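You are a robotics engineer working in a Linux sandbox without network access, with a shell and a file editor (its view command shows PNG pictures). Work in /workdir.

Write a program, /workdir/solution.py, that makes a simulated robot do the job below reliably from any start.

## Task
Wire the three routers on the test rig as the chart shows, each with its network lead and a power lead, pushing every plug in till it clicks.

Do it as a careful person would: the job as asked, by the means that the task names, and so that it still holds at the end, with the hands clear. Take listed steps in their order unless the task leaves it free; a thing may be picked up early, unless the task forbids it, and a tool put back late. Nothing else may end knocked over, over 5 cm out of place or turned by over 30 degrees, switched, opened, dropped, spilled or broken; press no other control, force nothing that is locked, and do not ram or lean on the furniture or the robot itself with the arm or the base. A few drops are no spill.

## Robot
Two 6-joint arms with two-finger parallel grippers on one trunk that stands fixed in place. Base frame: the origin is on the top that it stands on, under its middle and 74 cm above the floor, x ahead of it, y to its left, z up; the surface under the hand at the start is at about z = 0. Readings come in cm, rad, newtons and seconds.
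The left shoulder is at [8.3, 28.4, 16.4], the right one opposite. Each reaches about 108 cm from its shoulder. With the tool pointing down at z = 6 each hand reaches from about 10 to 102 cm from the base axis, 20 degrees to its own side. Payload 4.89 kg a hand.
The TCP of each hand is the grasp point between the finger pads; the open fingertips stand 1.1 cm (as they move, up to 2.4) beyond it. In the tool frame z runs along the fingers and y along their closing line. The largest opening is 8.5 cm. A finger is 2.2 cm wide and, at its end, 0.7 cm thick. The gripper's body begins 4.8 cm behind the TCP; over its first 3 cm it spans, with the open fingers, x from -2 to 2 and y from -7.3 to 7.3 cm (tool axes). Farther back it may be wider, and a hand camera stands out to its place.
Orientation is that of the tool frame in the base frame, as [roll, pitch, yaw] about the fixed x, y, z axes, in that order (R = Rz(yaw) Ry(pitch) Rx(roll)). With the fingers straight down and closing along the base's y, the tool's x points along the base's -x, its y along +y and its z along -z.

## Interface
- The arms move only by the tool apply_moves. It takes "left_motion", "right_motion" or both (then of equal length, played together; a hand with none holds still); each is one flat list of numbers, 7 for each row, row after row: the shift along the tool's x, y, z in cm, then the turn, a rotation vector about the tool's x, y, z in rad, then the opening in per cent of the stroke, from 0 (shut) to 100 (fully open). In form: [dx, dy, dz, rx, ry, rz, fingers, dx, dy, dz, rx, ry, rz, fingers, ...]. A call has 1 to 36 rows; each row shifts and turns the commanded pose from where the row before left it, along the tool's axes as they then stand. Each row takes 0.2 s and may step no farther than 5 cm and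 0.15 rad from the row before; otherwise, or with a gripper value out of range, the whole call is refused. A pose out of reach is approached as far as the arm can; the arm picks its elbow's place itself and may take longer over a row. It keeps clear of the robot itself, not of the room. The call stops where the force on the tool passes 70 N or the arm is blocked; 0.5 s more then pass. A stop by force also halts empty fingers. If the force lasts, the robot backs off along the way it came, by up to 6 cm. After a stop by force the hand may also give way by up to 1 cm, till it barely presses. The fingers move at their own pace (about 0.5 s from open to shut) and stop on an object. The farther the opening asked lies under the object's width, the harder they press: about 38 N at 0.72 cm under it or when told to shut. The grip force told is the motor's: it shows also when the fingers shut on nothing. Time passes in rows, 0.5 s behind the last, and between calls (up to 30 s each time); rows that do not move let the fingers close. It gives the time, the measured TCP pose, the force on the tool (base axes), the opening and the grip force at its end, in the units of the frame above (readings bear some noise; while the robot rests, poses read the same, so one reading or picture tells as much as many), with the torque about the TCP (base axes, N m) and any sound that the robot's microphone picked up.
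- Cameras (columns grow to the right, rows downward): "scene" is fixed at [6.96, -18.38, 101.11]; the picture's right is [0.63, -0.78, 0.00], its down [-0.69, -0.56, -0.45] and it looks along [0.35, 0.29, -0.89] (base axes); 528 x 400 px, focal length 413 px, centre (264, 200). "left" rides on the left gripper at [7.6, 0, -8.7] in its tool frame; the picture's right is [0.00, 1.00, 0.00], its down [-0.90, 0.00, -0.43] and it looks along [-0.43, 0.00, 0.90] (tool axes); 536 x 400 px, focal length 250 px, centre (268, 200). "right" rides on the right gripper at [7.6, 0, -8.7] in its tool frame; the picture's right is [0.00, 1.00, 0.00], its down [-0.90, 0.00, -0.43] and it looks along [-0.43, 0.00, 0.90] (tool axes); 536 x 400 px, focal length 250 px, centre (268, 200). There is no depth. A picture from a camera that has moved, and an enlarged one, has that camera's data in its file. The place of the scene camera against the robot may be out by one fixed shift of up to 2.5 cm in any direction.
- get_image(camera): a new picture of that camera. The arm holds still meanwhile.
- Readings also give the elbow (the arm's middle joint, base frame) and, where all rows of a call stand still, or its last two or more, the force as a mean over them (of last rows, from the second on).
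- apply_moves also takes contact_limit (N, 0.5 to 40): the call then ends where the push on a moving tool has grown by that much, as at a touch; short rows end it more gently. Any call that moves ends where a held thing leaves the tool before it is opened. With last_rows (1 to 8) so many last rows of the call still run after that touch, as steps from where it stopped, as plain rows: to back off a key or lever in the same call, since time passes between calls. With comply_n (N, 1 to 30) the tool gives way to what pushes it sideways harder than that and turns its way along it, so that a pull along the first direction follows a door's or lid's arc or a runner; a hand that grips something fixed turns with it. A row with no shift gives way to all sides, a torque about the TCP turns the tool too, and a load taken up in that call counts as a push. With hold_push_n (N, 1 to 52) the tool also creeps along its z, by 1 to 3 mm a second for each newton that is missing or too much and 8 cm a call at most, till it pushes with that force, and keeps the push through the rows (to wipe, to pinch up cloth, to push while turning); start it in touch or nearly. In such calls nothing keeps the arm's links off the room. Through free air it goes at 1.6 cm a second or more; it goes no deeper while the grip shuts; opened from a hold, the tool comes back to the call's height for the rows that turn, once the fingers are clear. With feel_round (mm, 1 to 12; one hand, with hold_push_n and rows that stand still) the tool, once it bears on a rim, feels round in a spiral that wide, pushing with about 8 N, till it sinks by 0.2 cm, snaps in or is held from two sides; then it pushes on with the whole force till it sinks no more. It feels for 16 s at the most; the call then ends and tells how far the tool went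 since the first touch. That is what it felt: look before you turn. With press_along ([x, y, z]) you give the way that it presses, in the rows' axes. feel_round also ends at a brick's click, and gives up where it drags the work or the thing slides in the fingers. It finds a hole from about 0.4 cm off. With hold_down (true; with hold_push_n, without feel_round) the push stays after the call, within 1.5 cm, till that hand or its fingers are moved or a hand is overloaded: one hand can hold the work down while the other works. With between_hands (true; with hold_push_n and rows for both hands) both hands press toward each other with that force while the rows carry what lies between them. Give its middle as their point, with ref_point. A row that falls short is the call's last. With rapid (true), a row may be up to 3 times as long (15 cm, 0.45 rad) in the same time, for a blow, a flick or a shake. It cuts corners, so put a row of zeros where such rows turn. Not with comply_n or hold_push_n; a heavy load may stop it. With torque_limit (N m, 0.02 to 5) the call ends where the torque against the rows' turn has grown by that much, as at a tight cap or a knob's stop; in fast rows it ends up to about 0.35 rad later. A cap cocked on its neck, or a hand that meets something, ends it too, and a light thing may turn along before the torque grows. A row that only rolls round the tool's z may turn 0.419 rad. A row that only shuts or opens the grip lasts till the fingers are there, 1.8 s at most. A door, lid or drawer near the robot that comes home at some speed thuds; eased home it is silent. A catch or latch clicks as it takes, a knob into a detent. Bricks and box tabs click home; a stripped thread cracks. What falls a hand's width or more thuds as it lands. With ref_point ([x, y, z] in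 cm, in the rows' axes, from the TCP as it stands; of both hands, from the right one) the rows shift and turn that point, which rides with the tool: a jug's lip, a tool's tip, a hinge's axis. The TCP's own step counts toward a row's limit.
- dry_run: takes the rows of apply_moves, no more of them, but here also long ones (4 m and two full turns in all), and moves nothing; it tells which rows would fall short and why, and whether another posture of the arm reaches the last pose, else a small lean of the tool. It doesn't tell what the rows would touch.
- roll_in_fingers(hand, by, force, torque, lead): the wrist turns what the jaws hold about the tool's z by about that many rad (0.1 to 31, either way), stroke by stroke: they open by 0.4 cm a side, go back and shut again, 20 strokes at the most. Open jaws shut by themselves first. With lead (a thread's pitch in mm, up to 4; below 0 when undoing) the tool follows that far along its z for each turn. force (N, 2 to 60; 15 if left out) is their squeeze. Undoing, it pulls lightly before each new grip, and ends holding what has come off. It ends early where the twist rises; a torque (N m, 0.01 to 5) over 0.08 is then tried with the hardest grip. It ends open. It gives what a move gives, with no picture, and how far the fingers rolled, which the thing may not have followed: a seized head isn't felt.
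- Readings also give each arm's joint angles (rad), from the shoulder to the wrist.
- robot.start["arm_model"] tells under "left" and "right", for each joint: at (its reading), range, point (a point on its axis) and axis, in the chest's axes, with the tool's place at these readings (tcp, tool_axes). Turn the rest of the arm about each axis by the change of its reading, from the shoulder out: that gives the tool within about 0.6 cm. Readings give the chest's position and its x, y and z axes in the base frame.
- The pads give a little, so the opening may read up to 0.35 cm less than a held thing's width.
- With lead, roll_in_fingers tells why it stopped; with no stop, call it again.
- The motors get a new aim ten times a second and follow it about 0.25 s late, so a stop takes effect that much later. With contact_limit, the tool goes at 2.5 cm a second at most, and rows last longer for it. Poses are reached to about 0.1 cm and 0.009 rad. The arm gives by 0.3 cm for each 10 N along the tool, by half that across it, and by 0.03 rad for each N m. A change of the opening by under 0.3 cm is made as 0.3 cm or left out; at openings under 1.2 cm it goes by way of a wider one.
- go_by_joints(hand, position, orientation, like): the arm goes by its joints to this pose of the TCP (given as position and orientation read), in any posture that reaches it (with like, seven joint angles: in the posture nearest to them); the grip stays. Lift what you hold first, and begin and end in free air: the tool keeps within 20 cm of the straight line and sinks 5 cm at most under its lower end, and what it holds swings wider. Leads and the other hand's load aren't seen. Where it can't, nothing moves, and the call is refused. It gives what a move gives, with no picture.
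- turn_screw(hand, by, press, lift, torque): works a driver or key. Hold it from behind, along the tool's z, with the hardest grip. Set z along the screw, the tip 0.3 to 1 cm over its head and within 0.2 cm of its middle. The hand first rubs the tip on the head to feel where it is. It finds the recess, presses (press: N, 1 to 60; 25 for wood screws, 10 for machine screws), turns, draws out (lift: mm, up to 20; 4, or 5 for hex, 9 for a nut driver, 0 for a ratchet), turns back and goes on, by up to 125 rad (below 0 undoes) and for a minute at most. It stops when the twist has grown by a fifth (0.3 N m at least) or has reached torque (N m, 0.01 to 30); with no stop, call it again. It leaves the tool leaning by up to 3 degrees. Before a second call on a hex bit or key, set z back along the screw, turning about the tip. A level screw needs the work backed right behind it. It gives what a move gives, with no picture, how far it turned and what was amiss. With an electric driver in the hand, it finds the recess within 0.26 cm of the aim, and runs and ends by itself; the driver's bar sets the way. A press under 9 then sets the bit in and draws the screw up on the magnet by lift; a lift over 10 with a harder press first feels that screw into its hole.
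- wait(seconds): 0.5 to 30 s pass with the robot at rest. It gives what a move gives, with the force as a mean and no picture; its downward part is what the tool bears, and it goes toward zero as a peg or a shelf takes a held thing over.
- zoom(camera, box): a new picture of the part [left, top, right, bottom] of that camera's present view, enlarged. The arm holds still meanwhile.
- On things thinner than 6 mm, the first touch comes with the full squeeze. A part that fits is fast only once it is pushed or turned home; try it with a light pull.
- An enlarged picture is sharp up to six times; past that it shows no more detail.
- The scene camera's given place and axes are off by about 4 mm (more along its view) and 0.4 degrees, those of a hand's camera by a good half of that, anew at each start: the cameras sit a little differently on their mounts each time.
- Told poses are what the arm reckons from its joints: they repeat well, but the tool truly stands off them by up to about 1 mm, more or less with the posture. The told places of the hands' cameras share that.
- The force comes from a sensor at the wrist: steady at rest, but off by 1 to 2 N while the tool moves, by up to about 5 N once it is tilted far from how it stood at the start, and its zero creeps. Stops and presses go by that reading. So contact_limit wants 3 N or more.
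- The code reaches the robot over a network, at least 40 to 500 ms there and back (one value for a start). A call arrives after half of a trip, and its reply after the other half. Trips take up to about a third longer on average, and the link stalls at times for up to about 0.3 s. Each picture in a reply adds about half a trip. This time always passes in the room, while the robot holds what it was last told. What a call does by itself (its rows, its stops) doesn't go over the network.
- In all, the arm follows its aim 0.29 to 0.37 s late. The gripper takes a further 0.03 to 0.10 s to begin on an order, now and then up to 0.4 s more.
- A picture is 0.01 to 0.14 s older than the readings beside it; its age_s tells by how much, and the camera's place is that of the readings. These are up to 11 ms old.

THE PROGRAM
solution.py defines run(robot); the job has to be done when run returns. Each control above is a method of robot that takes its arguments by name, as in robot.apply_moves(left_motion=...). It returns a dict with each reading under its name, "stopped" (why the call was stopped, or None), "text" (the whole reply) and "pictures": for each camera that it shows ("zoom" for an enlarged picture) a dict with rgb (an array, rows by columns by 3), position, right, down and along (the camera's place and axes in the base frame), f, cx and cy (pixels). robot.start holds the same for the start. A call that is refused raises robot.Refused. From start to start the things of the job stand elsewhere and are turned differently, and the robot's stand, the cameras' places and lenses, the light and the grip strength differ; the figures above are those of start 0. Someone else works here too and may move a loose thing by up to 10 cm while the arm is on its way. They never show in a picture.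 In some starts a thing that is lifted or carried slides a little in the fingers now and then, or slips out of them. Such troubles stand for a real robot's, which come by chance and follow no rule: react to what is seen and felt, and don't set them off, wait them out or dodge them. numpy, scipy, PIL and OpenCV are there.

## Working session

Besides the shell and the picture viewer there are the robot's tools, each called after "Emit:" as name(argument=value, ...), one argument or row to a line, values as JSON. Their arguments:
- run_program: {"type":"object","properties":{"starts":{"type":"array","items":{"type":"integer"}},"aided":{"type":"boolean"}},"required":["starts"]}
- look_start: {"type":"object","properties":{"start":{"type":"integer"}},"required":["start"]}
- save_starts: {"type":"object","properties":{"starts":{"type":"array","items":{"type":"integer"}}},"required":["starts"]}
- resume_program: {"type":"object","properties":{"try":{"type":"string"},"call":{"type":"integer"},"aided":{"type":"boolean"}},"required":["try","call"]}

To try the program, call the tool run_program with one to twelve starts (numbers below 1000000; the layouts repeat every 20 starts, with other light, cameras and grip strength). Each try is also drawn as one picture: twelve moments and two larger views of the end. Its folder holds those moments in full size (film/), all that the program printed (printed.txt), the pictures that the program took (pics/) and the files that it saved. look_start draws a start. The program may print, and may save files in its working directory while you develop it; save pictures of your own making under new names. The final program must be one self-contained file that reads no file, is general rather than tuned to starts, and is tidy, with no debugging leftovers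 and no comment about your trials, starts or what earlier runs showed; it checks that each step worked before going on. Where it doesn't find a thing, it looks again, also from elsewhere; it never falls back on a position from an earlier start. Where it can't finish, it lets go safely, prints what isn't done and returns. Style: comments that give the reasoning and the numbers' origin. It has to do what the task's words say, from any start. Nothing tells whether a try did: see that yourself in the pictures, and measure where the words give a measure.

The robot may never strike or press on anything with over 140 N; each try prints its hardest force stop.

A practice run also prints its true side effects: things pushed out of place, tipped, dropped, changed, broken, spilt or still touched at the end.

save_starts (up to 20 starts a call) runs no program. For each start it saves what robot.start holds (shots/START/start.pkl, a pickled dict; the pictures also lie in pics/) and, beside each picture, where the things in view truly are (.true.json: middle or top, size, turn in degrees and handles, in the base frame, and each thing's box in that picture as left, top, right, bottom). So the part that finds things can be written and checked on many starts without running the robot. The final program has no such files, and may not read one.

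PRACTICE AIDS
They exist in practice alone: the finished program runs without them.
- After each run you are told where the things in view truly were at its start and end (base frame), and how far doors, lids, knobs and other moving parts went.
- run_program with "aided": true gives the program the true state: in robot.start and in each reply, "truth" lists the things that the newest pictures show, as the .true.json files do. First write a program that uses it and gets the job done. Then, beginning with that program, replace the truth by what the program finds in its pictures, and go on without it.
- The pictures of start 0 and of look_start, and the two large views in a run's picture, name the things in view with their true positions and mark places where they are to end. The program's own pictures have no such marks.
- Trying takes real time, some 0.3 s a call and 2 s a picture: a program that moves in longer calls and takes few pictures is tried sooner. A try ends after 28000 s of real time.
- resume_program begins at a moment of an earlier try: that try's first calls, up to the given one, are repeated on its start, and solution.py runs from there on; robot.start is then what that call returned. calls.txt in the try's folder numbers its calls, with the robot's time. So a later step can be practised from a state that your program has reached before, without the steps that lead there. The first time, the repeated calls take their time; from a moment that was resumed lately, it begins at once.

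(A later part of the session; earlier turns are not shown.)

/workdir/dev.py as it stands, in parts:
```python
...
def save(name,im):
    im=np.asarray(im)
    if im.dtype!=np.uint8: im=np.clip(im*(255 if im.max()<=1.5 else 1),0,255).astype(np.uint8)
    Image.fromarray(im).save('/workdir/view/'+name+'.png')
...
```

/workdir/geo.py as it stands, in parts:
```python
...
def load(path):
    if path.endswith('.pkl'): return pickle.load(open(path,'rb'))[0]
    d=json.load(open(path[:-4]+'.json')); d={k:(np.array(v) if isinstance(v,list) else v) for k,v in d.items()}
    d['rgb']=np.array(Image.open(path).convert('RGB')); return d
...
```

View /workdir/runs/037_start133/film.png

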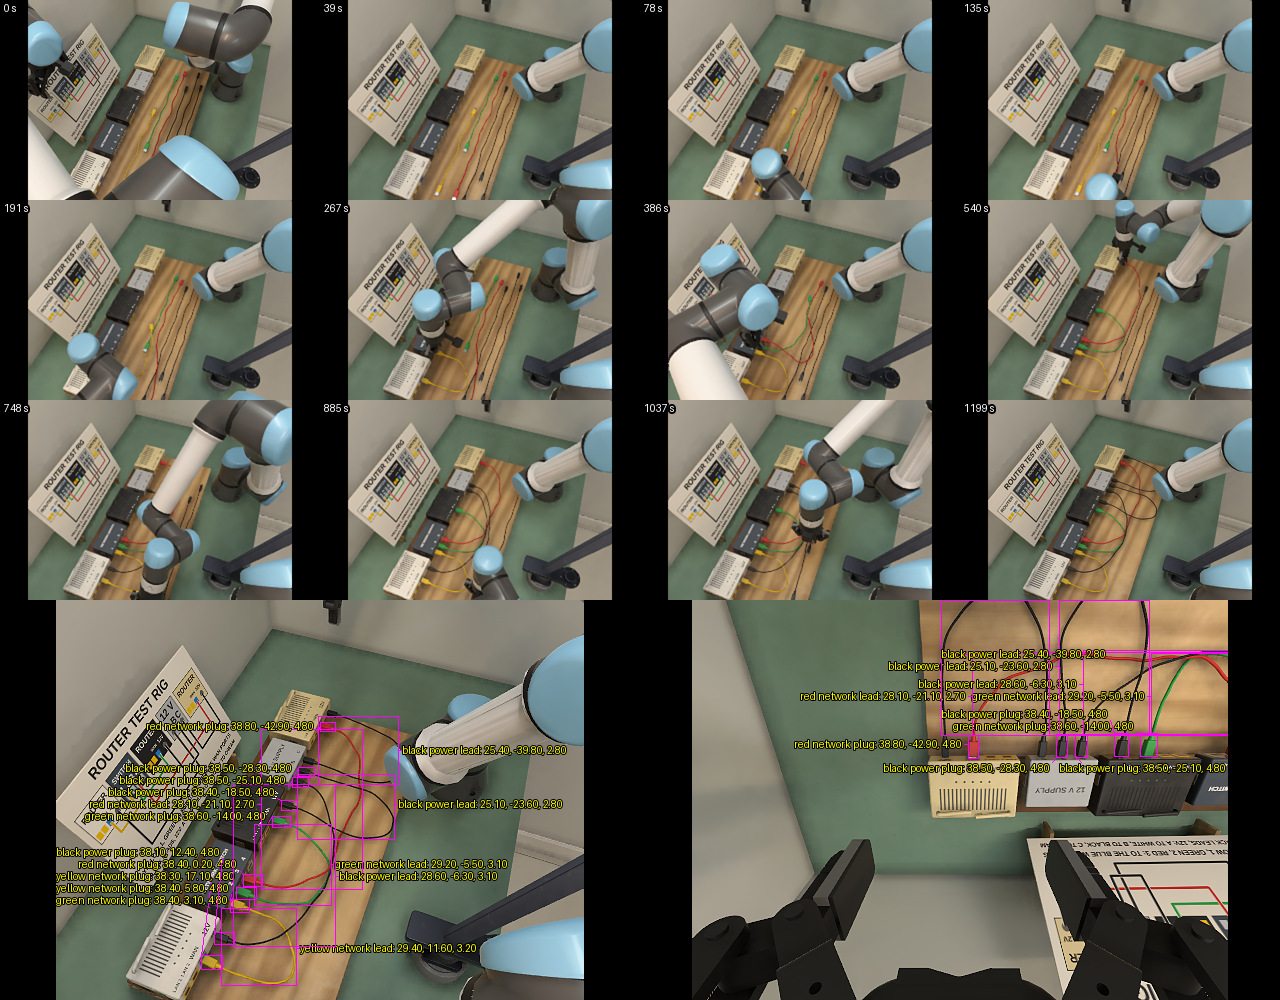

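```bash
cd /workdir && grep -n -B6 -A16 'CARRY' runs/037_start212/log.txt | cut -c1-230; echo ------; grep -B12 -A8 'NO CLICK' runs/037_start201/log.txt | cut -c1-170; echo ------; grep -B14 -A8 'NO CLICK' runs/037_start218/log.txt | cut -c1-170; echo -----; grep -B10 -A6 'TOW' runs/037_start214/log.txt | cut -c1-230
```

```text
5-make room switch 3 [-19.41 29.57 2.00] 1.57 True
6-close switch 3 left 0.10 [27.02 25.36 2.00] 1.57 -> [27.05 25.31 2.06] 1.57 0.00 roll 0.00 score 15.19 8.53 0.99
7-chosen 0.10 -0.00
8-down [0.02 -0.03 -0.00] [0.10 0.10 0.20] None
9-grip 1.52 [0.40 0.00 0.20]
10-lay down at [-18.50 26.50 2.00] 1.57 1.74
11:CARRY ended stopped in row 6 (left hand): the held thing left the tool; the commanded pose is now the measured one 0.00 [0.10 -0.10 -0.60] [-16.93 26.44 11.41] 1.57
12-board [-0.09 0.09 0.00] 0.00
13-board [0.00 0.09 0.00] 0.25
14-survey white WAN 0 0 {'white WAN': (-6.5, 30.0, 90), 'switch 1': (-6.5, -4.0, -90), 'switch 2': (-9.8, 11.5, 90), 'switch 3': (-19.2, 28.5, 115), 'black WAN': (-9.8, -25.7, -90), 'cream WAN': (-13.0, -29.8, -90), 'white 12V': (
15-close white WAN left 0.00 [33.45 25.81 2.00] 1.57 -> [33.40 25.84 2.02] 1.59 0.00 roll 0.00 score 14.91 7.90 0.96
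16-chosen -0.00 0.00
17-down [0.01 -0.00 0.05] [-0.50 -0.20 -0.10] None
18-grip 1.52 [-0.40 0.00 0.20]
19-   raw held [0.06 -0.04 0.00 0.04]
20-socket white WAN [0.01 -0.01 0.00]
21-entry 0.84 [-1.40 0.00 -0.90] [0.84 -0.02 -0.02] 1.52
22-  push 0.84 [-8.00 0.90 2.00] -0.01 False
23-  push 0.87 [-14.30 2.00 4.00] -0.02 False
24-  push 1.16 [-8.70 0.70 1.80] -0.01 True
25-PLUGGED white WAN 1.16 [-0.60 0.10 -3.40]
26-board [-0.09 0.09 0.00] 0.00
27-survey switch 1 0 0 {'switch 1': (-8.2, 3.1, -65), 'switch 2': (-9.8, 11.5, 90), 'switch 3': (-19.2, 28.5, 115), 'black WAN': (-9.8, -25.7, -90), 'cream WAN': (-13.0, -29.8, -90), 'white 12V': (-16.1, 31.1, 90), 'supply A': (-1
------
lay down at [-18.50 27.00 2.00] 1.57 2.23
board [0.00 0.09 0.00] 0.75
survey white WAN 0 0 {'white WAN': (-6.5, 30.0, 85), 'switch 1': (-6.4, -3.9, -90), 'switch 2': (-9.7, 11.3, 85), 'switch 3': (-18.5, 27.0, 95), 'black WAN': (-9.5, -25.7
close white WAN left 0.00 [33.83 27.03 2.00] 1.48 -> [33.70 26.94 2.20] 1.56 0.00 roll 0.00 score 14.75 8.07 0.97
chosen -0.00 0.00
down [0.02 0.02 0.01] [-0.60 0.10 -0.20] None
grip 1.53 [-0.40 0.30 0.10]
   raw held [-0.10 0.06 0.00 0.02]
socket white WAN [-0.01 -0.02 0.00]
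entry -0.06 [-0.50 -0.20 -0.70] [-0.06 -0.03 -0.03] 1.50
  push -0.07 [-7.40 1.00 2.30] -0.01 False
  push 0.00 [-14.50 1.50 5.30] -0.01 False
NO CLICK
   raw held [0.11 0.04 -0.20 0.04]
socket white WAN [0.01 0.01 -0.00]
entry 0.85 [-1.40 -0.10 -1.50] [0.85 -0.01 -0.06] 1.50
  push 0.85 [-7.30 0.60 -0.80] -0.01 False
  push 0.87 [-12.70 -1.50 0.70] -0.01 False
  push 0.97 [-15.20 -0.40 0.70] -0.02 False
  push 1.23 [-8.50 -0.70 -1.30] -0.01 True
PLUGGED white WAN 1.24 [-2.50 -1.60 -2.80]
------
down [-0.02 0.06 -0.03] [-0.20 -0.50 1.00] None
grip 1.48 [-0.10 -0.70 0.60]
lay down at [-12.50 -33.50 2.00] -1.46 0.62
board [0.00 0.09 0.00] 0.25
survey switch 3 0 0 {'switch 3': (-18.6, 25.2, 95), 'black WAN': (-11.3, -13.6, -75), 'cream WAN': (-12.5, -33.7, -85), 'white 12V': (-16.1, 31.1, 90), 'supply A': (-16.1
close switch 3 left 0.10 [25.67 31.39 2.00] 1.66 -> [25.67 31.39 2.04] 1.66 0.00 roll 0.00 score 15.50 10.14 0.98
chosen 0.10 0.00
down [-0.00 -0.01 0.05] [0.80 0.10 -0.50] None
grip 1.48 [0.40 0.20 0.10]
   raw held [-0.03 0.00 -0.01 0.10]
socket switch 3 [-0.02 -0.04 0.00]
entry 0.19 [0.30 0.10 0.30] [0.19 0.01 0.05] 1.48
  push 0.17 [-7.20 -0.50 4.60] 0.03 False
  push 0.20 [-14.40 1.90 5.30] 0.02 False
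NO CLICK
   raw held [-0.06 -0.04 0.00 0.05]
socket switch 3 [0.02 0.02 -0.00]
entry 0.81 [0.70 -0.20 0.00] [0.81 0.00 -0.02] 1.48
  push 0.79 [-6.80 -0.50 1.80] 0.09 False
  push 0.84 [-14.10 1.80 3.50] 0.09 False
  push 0.86 [-15.60 2.10 3.70] 0.08 False
  push 1.19 [-7.40 -0.10 -1.80] 0.09 True
PLUGGED switch 3 1.19 [0.70 -0.50 -3.50]
-----
down [0.08 -0.02 0.04] [0.50 0.20 0.20] None
grip 1.20 [0.20 0.00 0.40]
lay down at [-18.50 28.50 2.00] 1.58 3.15
board [-0.19 -0.09 0.00] 0.00
survey supply B 0 0 {'supply B': (-19.4, -23.6, -95), 'cream 12V': (-22.2, -24.2, -90), 'supply C': (-22.5, 27.9, 90), 'black 12V': (-18.6, 28.5, 90)}
close supply B right 0.20 [20.62 -27.83 2.00] -1.66 -> [20.51 -27.93 1.93] -1.58 0.00 roll 0.00 score 11.13 7.71 0.88
chosen 0.20 0.00
down [0.02 0.00 0.30] [-0.20 -1.00 1.80] stopped in row 4 (right hand): the force on the tool changed by as much as was asked; the commanded pose now lies on the row's line, as far along as the tool got
board [-0.28 -0.09 0.00] 0.25
survey supply B 1 2 {'supply B': (-19.4, -23.7, -90), 'cream 12V': (-22.4, -24.3, -90), 'supply C': (-22.5, 27.9, 90), 'black 12V': (-18.6, 28.5, 90)}
TOW supply B right [-19.40 -16.40 3.80] -1.57 -> [-19.41 -9.40 3.80] -1.57
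  pinch [0.04 0.02 0.07] 0.28 [0.20 -0.60 0.60]
  towed [-0.03 -0.03 0.56] 0.28 [-0.40 -0.20 0.20] None
board [-0.19 0.00 0.00] 0.25
survey supply B 2 0 {'supply B': (-19.7, -16.8, -95), 'cream 12V': (-22.4, -24.2, -90), 'supply C': (-22.5, 27.9, 90), 'black 12V': (-18.2, 34.5, 75)}
close supply B right 0.00 [20.32 -20.94 2.00] -1.66 -> [20.26 -21.06 2.10] -1.61 0.00 roll 0.00 score 11.56 8.35 0.90
chosen -0.00 0.00
```

```bash
cd /workdir && ls shots | tr '\n' ' '; echo; ls shots/0 shots/0/pics; python - <<'E'
import json,glob
f=sorted(glob.glob('/workdir/shots/0/pics/*scene*.true.json'))[0]
d=json.load(open(f))
print(type(d), (list(d.keys()) if isinstance(d,dict) else len(d)))
for t in (d if isinstance(d,list) else d.get('things',[])):
    if 'chart' in str(t): print(t)
E
cat build.sh; grep -v '^\s*log(' solution.py | awk 'length>100{n++} END{print n" lines over 100"}'; grep -v '^\s*log(' solution.py | awk 'length>108{n++} END{print n" lines over 108"}'; ls runs/037_start133/pics | head -8
```

```text
0 1 10 11 113 12 13 14 15 16 17 18 19 2 3 4 5 6 7 8 9 
shots/0:
pics
start.pkl

shots/0/pics:
000_left.json
000_left.png
000_left.true.json
000_right.json
000_right.png
000_right.true.json
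000_scene.json
000_scene.png
000_scene.true.json
<class 'dict'> ['time_s', 'things']
cd /workdir; cat src/[a-y]_*.py > solution.py; if [ -n "$1" ]; then cat src/z_$1.py >> solution.py; fi; python -m py_compile solution.py
29 lines over 100
1 lines over 108
000_left.json
000_left.png
000_right.json
000_right.png
000_scene.json
000_scene.png
008_left.json
008_left.png
```

```bash
cd /workdir && python - <<'E'
import json,glob,pickle
import numpy as np, cv2
from PIL import Image
tiles=[]
for s in range(20):
    st=pickle.load(open(f'shots/{s}/start.pkl','rb'))
    things=[]
    for f in glob.glob(f'shots/{s}/pics/*.true.json'):
        things+=json.load(open(f))['things']
    runs=[r for r in sorted(glob.glob('runs/0[23]*_start*')) if int(r.split('start')[1])%20==s]
    print(s,[r[5:] for r in runs][-3:], end=' | ')
E
ls runs/037_start133/film | head -20
```

```text
0 ['032_start120', '035_start0', '037_start200'] | 1 ['028_start1', '032_start101', '037_start201'] | 2 ['029_start2', '030_start22'] | 3 ['031_start43', '032_start103'] | 4 ['029_start4'] | 5 ['030_start25', '032_start105', '035_start5'] | 6 ['031_start46', '032_start106', '037_start206'] | 7 ['024_start7', '031_start47', '032_start107'] | 8 ['032_start108', '035_start8', '037_start208'] | 9 ['029_start9', '031_start49', '032_start109'] | 10 ['029_start10'] | 11 ['029_start11', '037_start211'] | 12 ['030_start12', '037_start212'] | 13 ['037_start133', '037_start153', '037_start173'] | 14 ['030_start14', '037_start214'] | 15 ['030_start15', '037_start215'] | 16 ['030_start16'] | 17 ['031_start37', '032_start117'] | 18 ['031_start38', '032_start118', '037_start218'] | 19 ['031_start39', '032_start119'] | 00_0s.png
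01_39s.png
02_78s.png
03_135s.png
04_191s.png
05_267s.png
06_386s.png
07_540s.png
08_748s.png
09_885s.png
10_1037s.png
11_1199s.png
```

```bash
cd /workdir && python - <<'E'
import json,glob
import numpy as np, cv2
from PIL import Image
tiles=[]
for s in range(20):
    r=[r for r in sorted(glob.glob('runs/0[23]*_start*')) if int(r.split('start')[1])%20==s and not r.startswith('runs/035')][-1]
    f=sorted(glob.glob(r+'/film/*.png'))[-1]
    im=np.array(Image.open(f).convert('RGB'))
    # locate the pale sheet
    g=im.astype(int)
    crop=im[20:330,0:330]
    crop=cv2.resize(crop,(320,300),interpolation=cv2.INTER_CUBIC)
    cv2.putText(crop,str(s),(4,20),0,0.7,(255,255,0),2)
    tiles.append(crop)
Image.fromarray(np.vstack([np.hstack(tiles[i*5:i*5+5]) for i in range(4)])).save('view/charts20.png')
E
```

```text
(no output)
```

View /workdir/view/charts20.png

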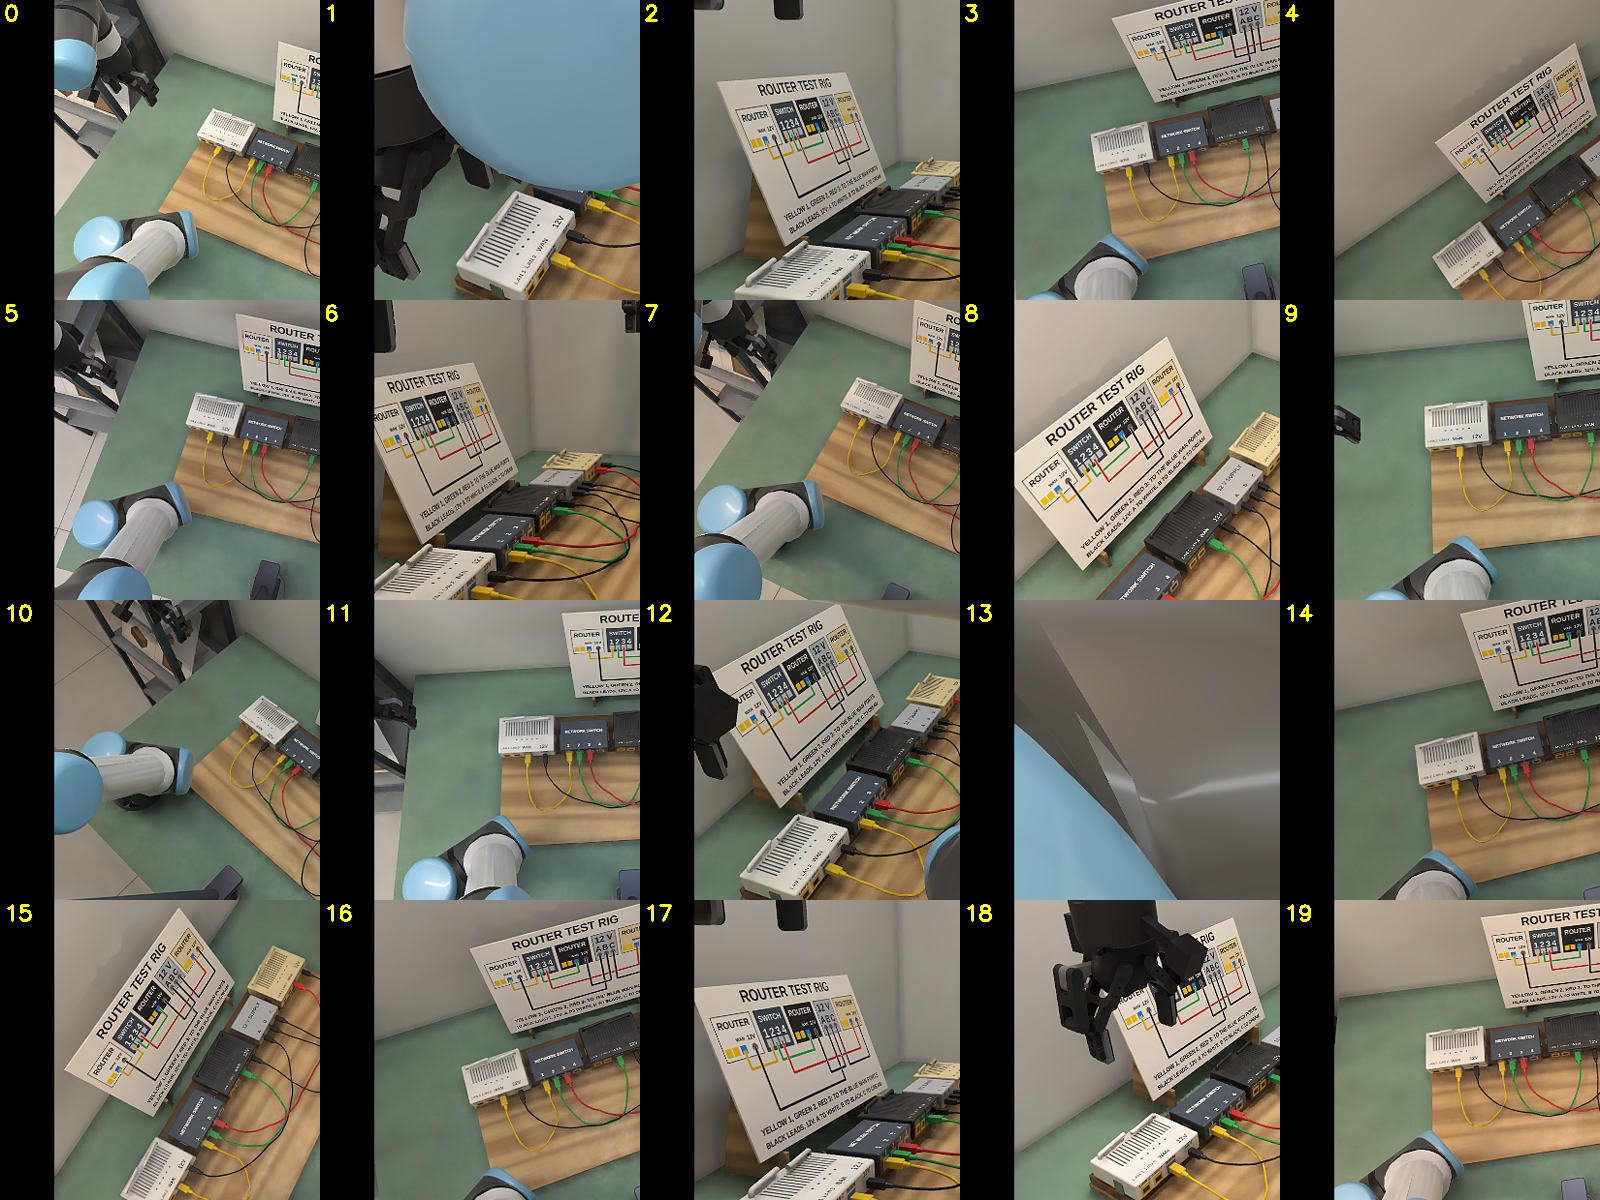

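```bash
cd /workdir && python - <<'E'
import json,glob
import numpy as np, cv2
from PIL import Image
tiles=[]
for s in range(20):
    r=[r for r in sorted(glob.glob('runs/0[23]*_start*')) if int(r.split('start')[1])%20==s and not r.startswith('runs/035')][-1]
    f=[p for p in sorted(glob.glob(r+'/pics/*_left.png')) if '000_' not in p][0]
    im=np.array(Image.open(f).convert('RGB'))
    g=im.astype(float)
    pale=((g.min(-1)>0.78*g.max(-1))&(g.mean(-1)>np.percentile(g.mean(-1),88))).astype(np.uint8)
    tiles.append(cv2.resize(im[:,:],(400,298)))
    cv2.putText(tiles[-1],str(s),(4,20),0,0.7,(255,255,0),2)
Image.fromarray(np.vstack([np.hstack(tiles[i*2:i*2+2]) for i in range(1)])).save('view/charts2.png')
E
```

```text
(no output)
```

View /workdir/view/charts2.png

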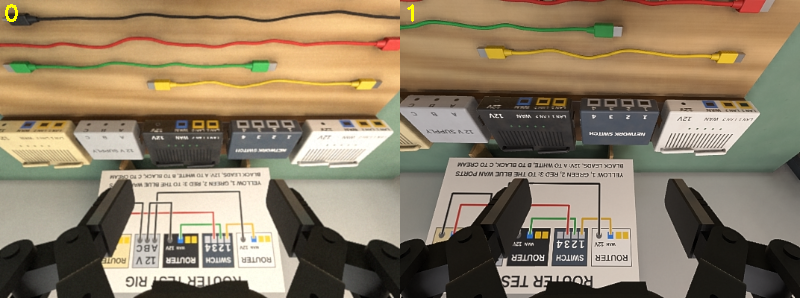

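```bash
cd /workdir && python - <<'E'
import json,glob
import numpy as np, cv2
from PIL import Image
tiles=[]
for s in range(20):
    r=[r for r in sorted(glob.glob('runs/0[23]*_start*')) if int(r.split('start')[1])%20==s and not r.startswith('runs/035')][-1]
    f=[p for p in sorted(glob.glob(r+'/pics/*_left.png')) if '000_' not in p][0]
    im=np.array(Image.open(f).convert('RGB'))
    t=np.ascontiguousarray(im[195:385,0:380][::-1,::-1])
    cv2.putText(t,str(s),(4,20),0,0.7,(255,255,0),2)
    tiles.append(t)
Image.fromarray(np.vstack([np.hstack(tiles[i*4:i*4+4]) for i in range(5)])).save('view/charts20b.png')
E
```

```text
(no output)
```

View /workdir/view/charts20b.png

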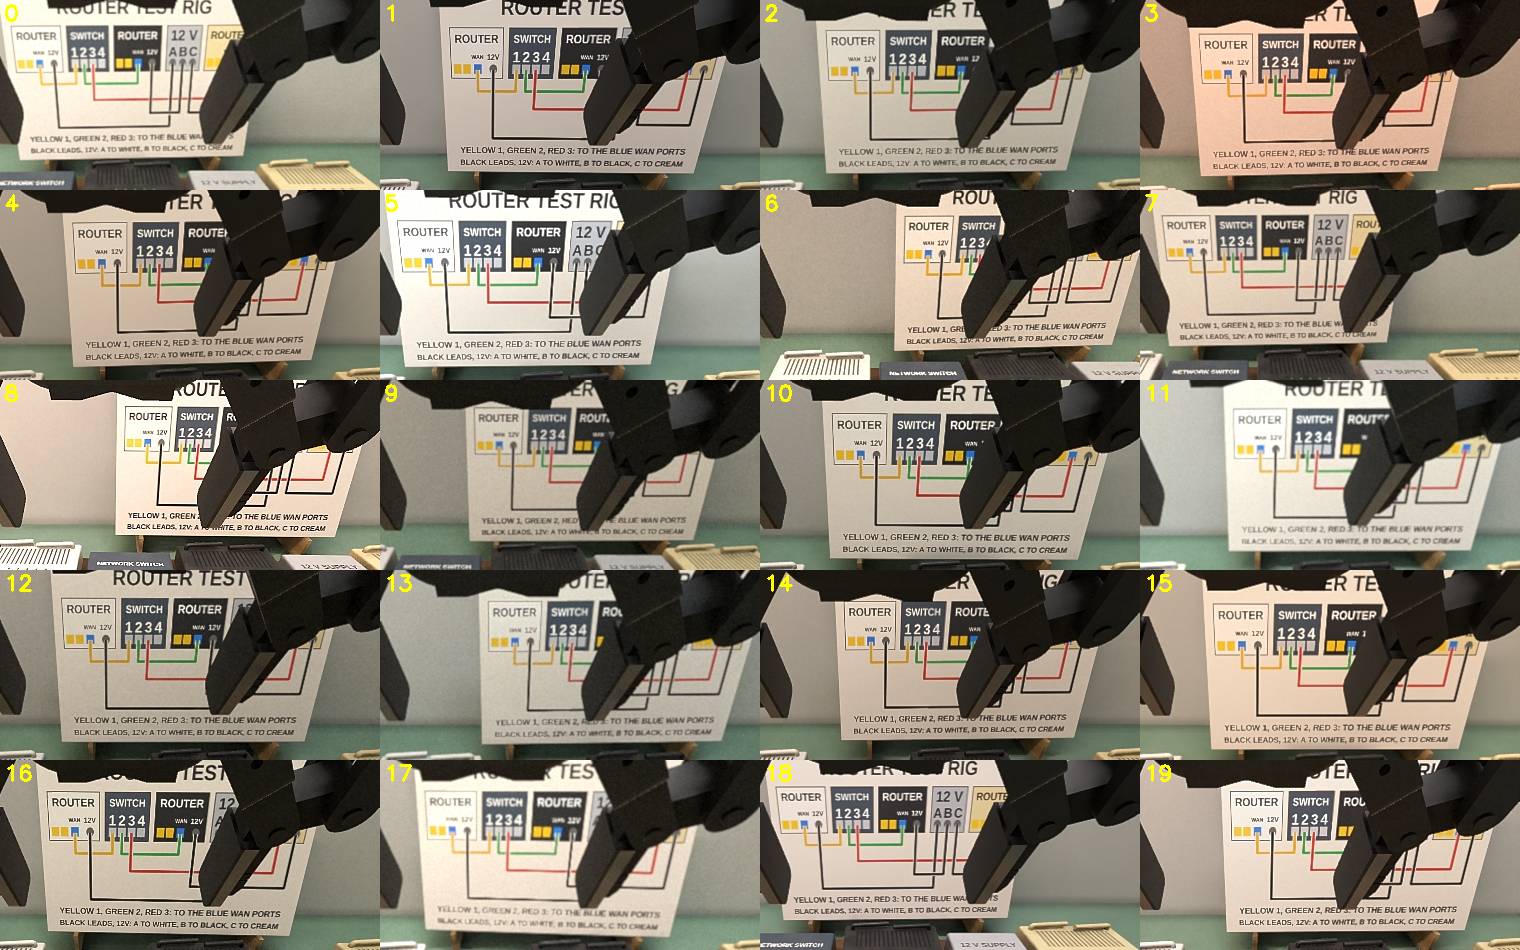

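```bash
cd /workdir && rm -rf src_037 && cp -r src src_037 && cat resume_head.py && cat src/z_exp.py && head -3 runs/037_start2*/log.txt | grep -v '^$' | grep 'left\|right' | cut -c1-40 | awk '{printf "%s:%s ", $1, $2}'; echo; cat runs/037_*/log.txt | grep '^inspect' | awk '{print $(NF-3)}' | sort -n | uniq -c | tr '\n' ';'; echo; cat runs/037_*/log.txt | grep '^inspect' | awk '{print $NF}' | sort -n | head -5 | tr '\n' ' '; tail -3 runs/037_start200/calls.txt | cut -c1-200
```

```text
import pickle


def resumed(robot, start, rig, mounts, plugged=()):
    first = pickle.load(open(f"/workdir/shots/{start}/start.pkl", "rb"))
    now = robot.start
    robot.start = first
    job = Job(robot)
    for hand, mount in zip(job.hands, mounts):
        hand.note(now)
        hand.mount = np.array(mount) * [1, 1, 1, .001, .001, .001]
        hand.opening = STROKE if hand.width > 3 else 0.0
    job.rig = Pose(np.array([rig[0], rig[1], 0.0]), np.radians(rig[2]))
    for end in job.ends:
        end.plugged = end.socket in plugged
    return job


import pickle


def resumed(robot, start, rig, mounts):
    first = pickle.load(open(f"/workdir/shots/{start}/start.pkl", "rb"))
    now = robot.start
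    robot.start = first
    job = Job(robot)
    for hand, mount in zip(job.hands, mounts):
        hand.note(now)
        hand.mount = np.array(mount) * [1, 1, 1, .001, .001, .001]
        hand.opening = STROKE if hand.width > 3 else 0.0
    job.rig = Pose(np.array([rig[0], rig[1], 0.0]), np.radians(rig[2]))
    old = Hand.note
    def note(self, reply):
        old(self, reply)
        self.reply = reply
        self.torque = np.array(reply[self.side + "_wrist_torque"])
    Hand.note = note
    return job


def run(robot):
    job = resumed(robot, 13, (39.66, -12.70, 0.48), [[0.13, 0.05, 0.40, -0.03, -0.70, 1.47], [0.20, -0.19, 0.22, -0.48, -0.32, 0.48]])
    hand, end = job.right, job.ends["switch 1"]
    tip = Pose(np.array([0.39, 0.02, -2.25]), 0, 0.06).world([2.55, 0, 0])
    for pitch, dz, yaw in [(0.06, 0, 0), (0.03, 0, 0), (0, 0, 0), (-0.03, 0, 0), (-0.06, 0, 0), (-0.1, 0, 0), (0.0, 0.1, 0), (0.0, -0.1, 0), (0.0, 0.2, 0), (0.06, 0.1, 0), (0.06, -0.1, 0), (0, 0, 0.04), (0, 0, -0.04), (-0.03, 0.1, 0)]:
        held = Pose(tip - [0, 0, dz] - turned(yaw, pitch) @ [2.55, 0, 0], yaw, pitch)
        for gap in (1.1, 0.5):
            hand.move(job.before_socket(end, held, gap))
        hand.snapped = False
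        hand.move(job.before_socket(end, held, -1.3), shift=0.1, contact_limit=11.0)
        out = [(round(job.depth(hand, end, held), 2),)]
        for k in range(14):
            push = -hand.force[0]
            if hand.snapped or push > 26: break
            job.nudge(hand, 0.25 if push < 8 else 0.1)
            out.append((round(job.depth(hand, end, held), 2), *hand.force.round().astype(int).tolist()))
        print(pitch, dz, yaw, round(hand.pose.pitch, 3), hand.snapped, " ".join(str([float(v) if i == 0 else v for i, v in enumerate(o)]) for o in out))
        hand.move(job.before_socket(end, held, 0.5), shift=0.2)
right:50 left:48 right:53 left:45 right:55 left:48 right:52 left:49 right:53 left:46 right:56 left:47 right:53 left:49 right:53 left:50 right:53 left:47 
      2 -0.20;      6 -0.15;     24 -0.10;     17 -0.05;     19 0.00;     12 0.05;     17 0.10;     13 0.15;     19 0.20;     11 0.25;      4 0.30;
0.81 0.82 0.84 0.84 0.84 477 953.0 s apply_moves
478 953.3 s zoom
479 957.0 s apply_moves
```

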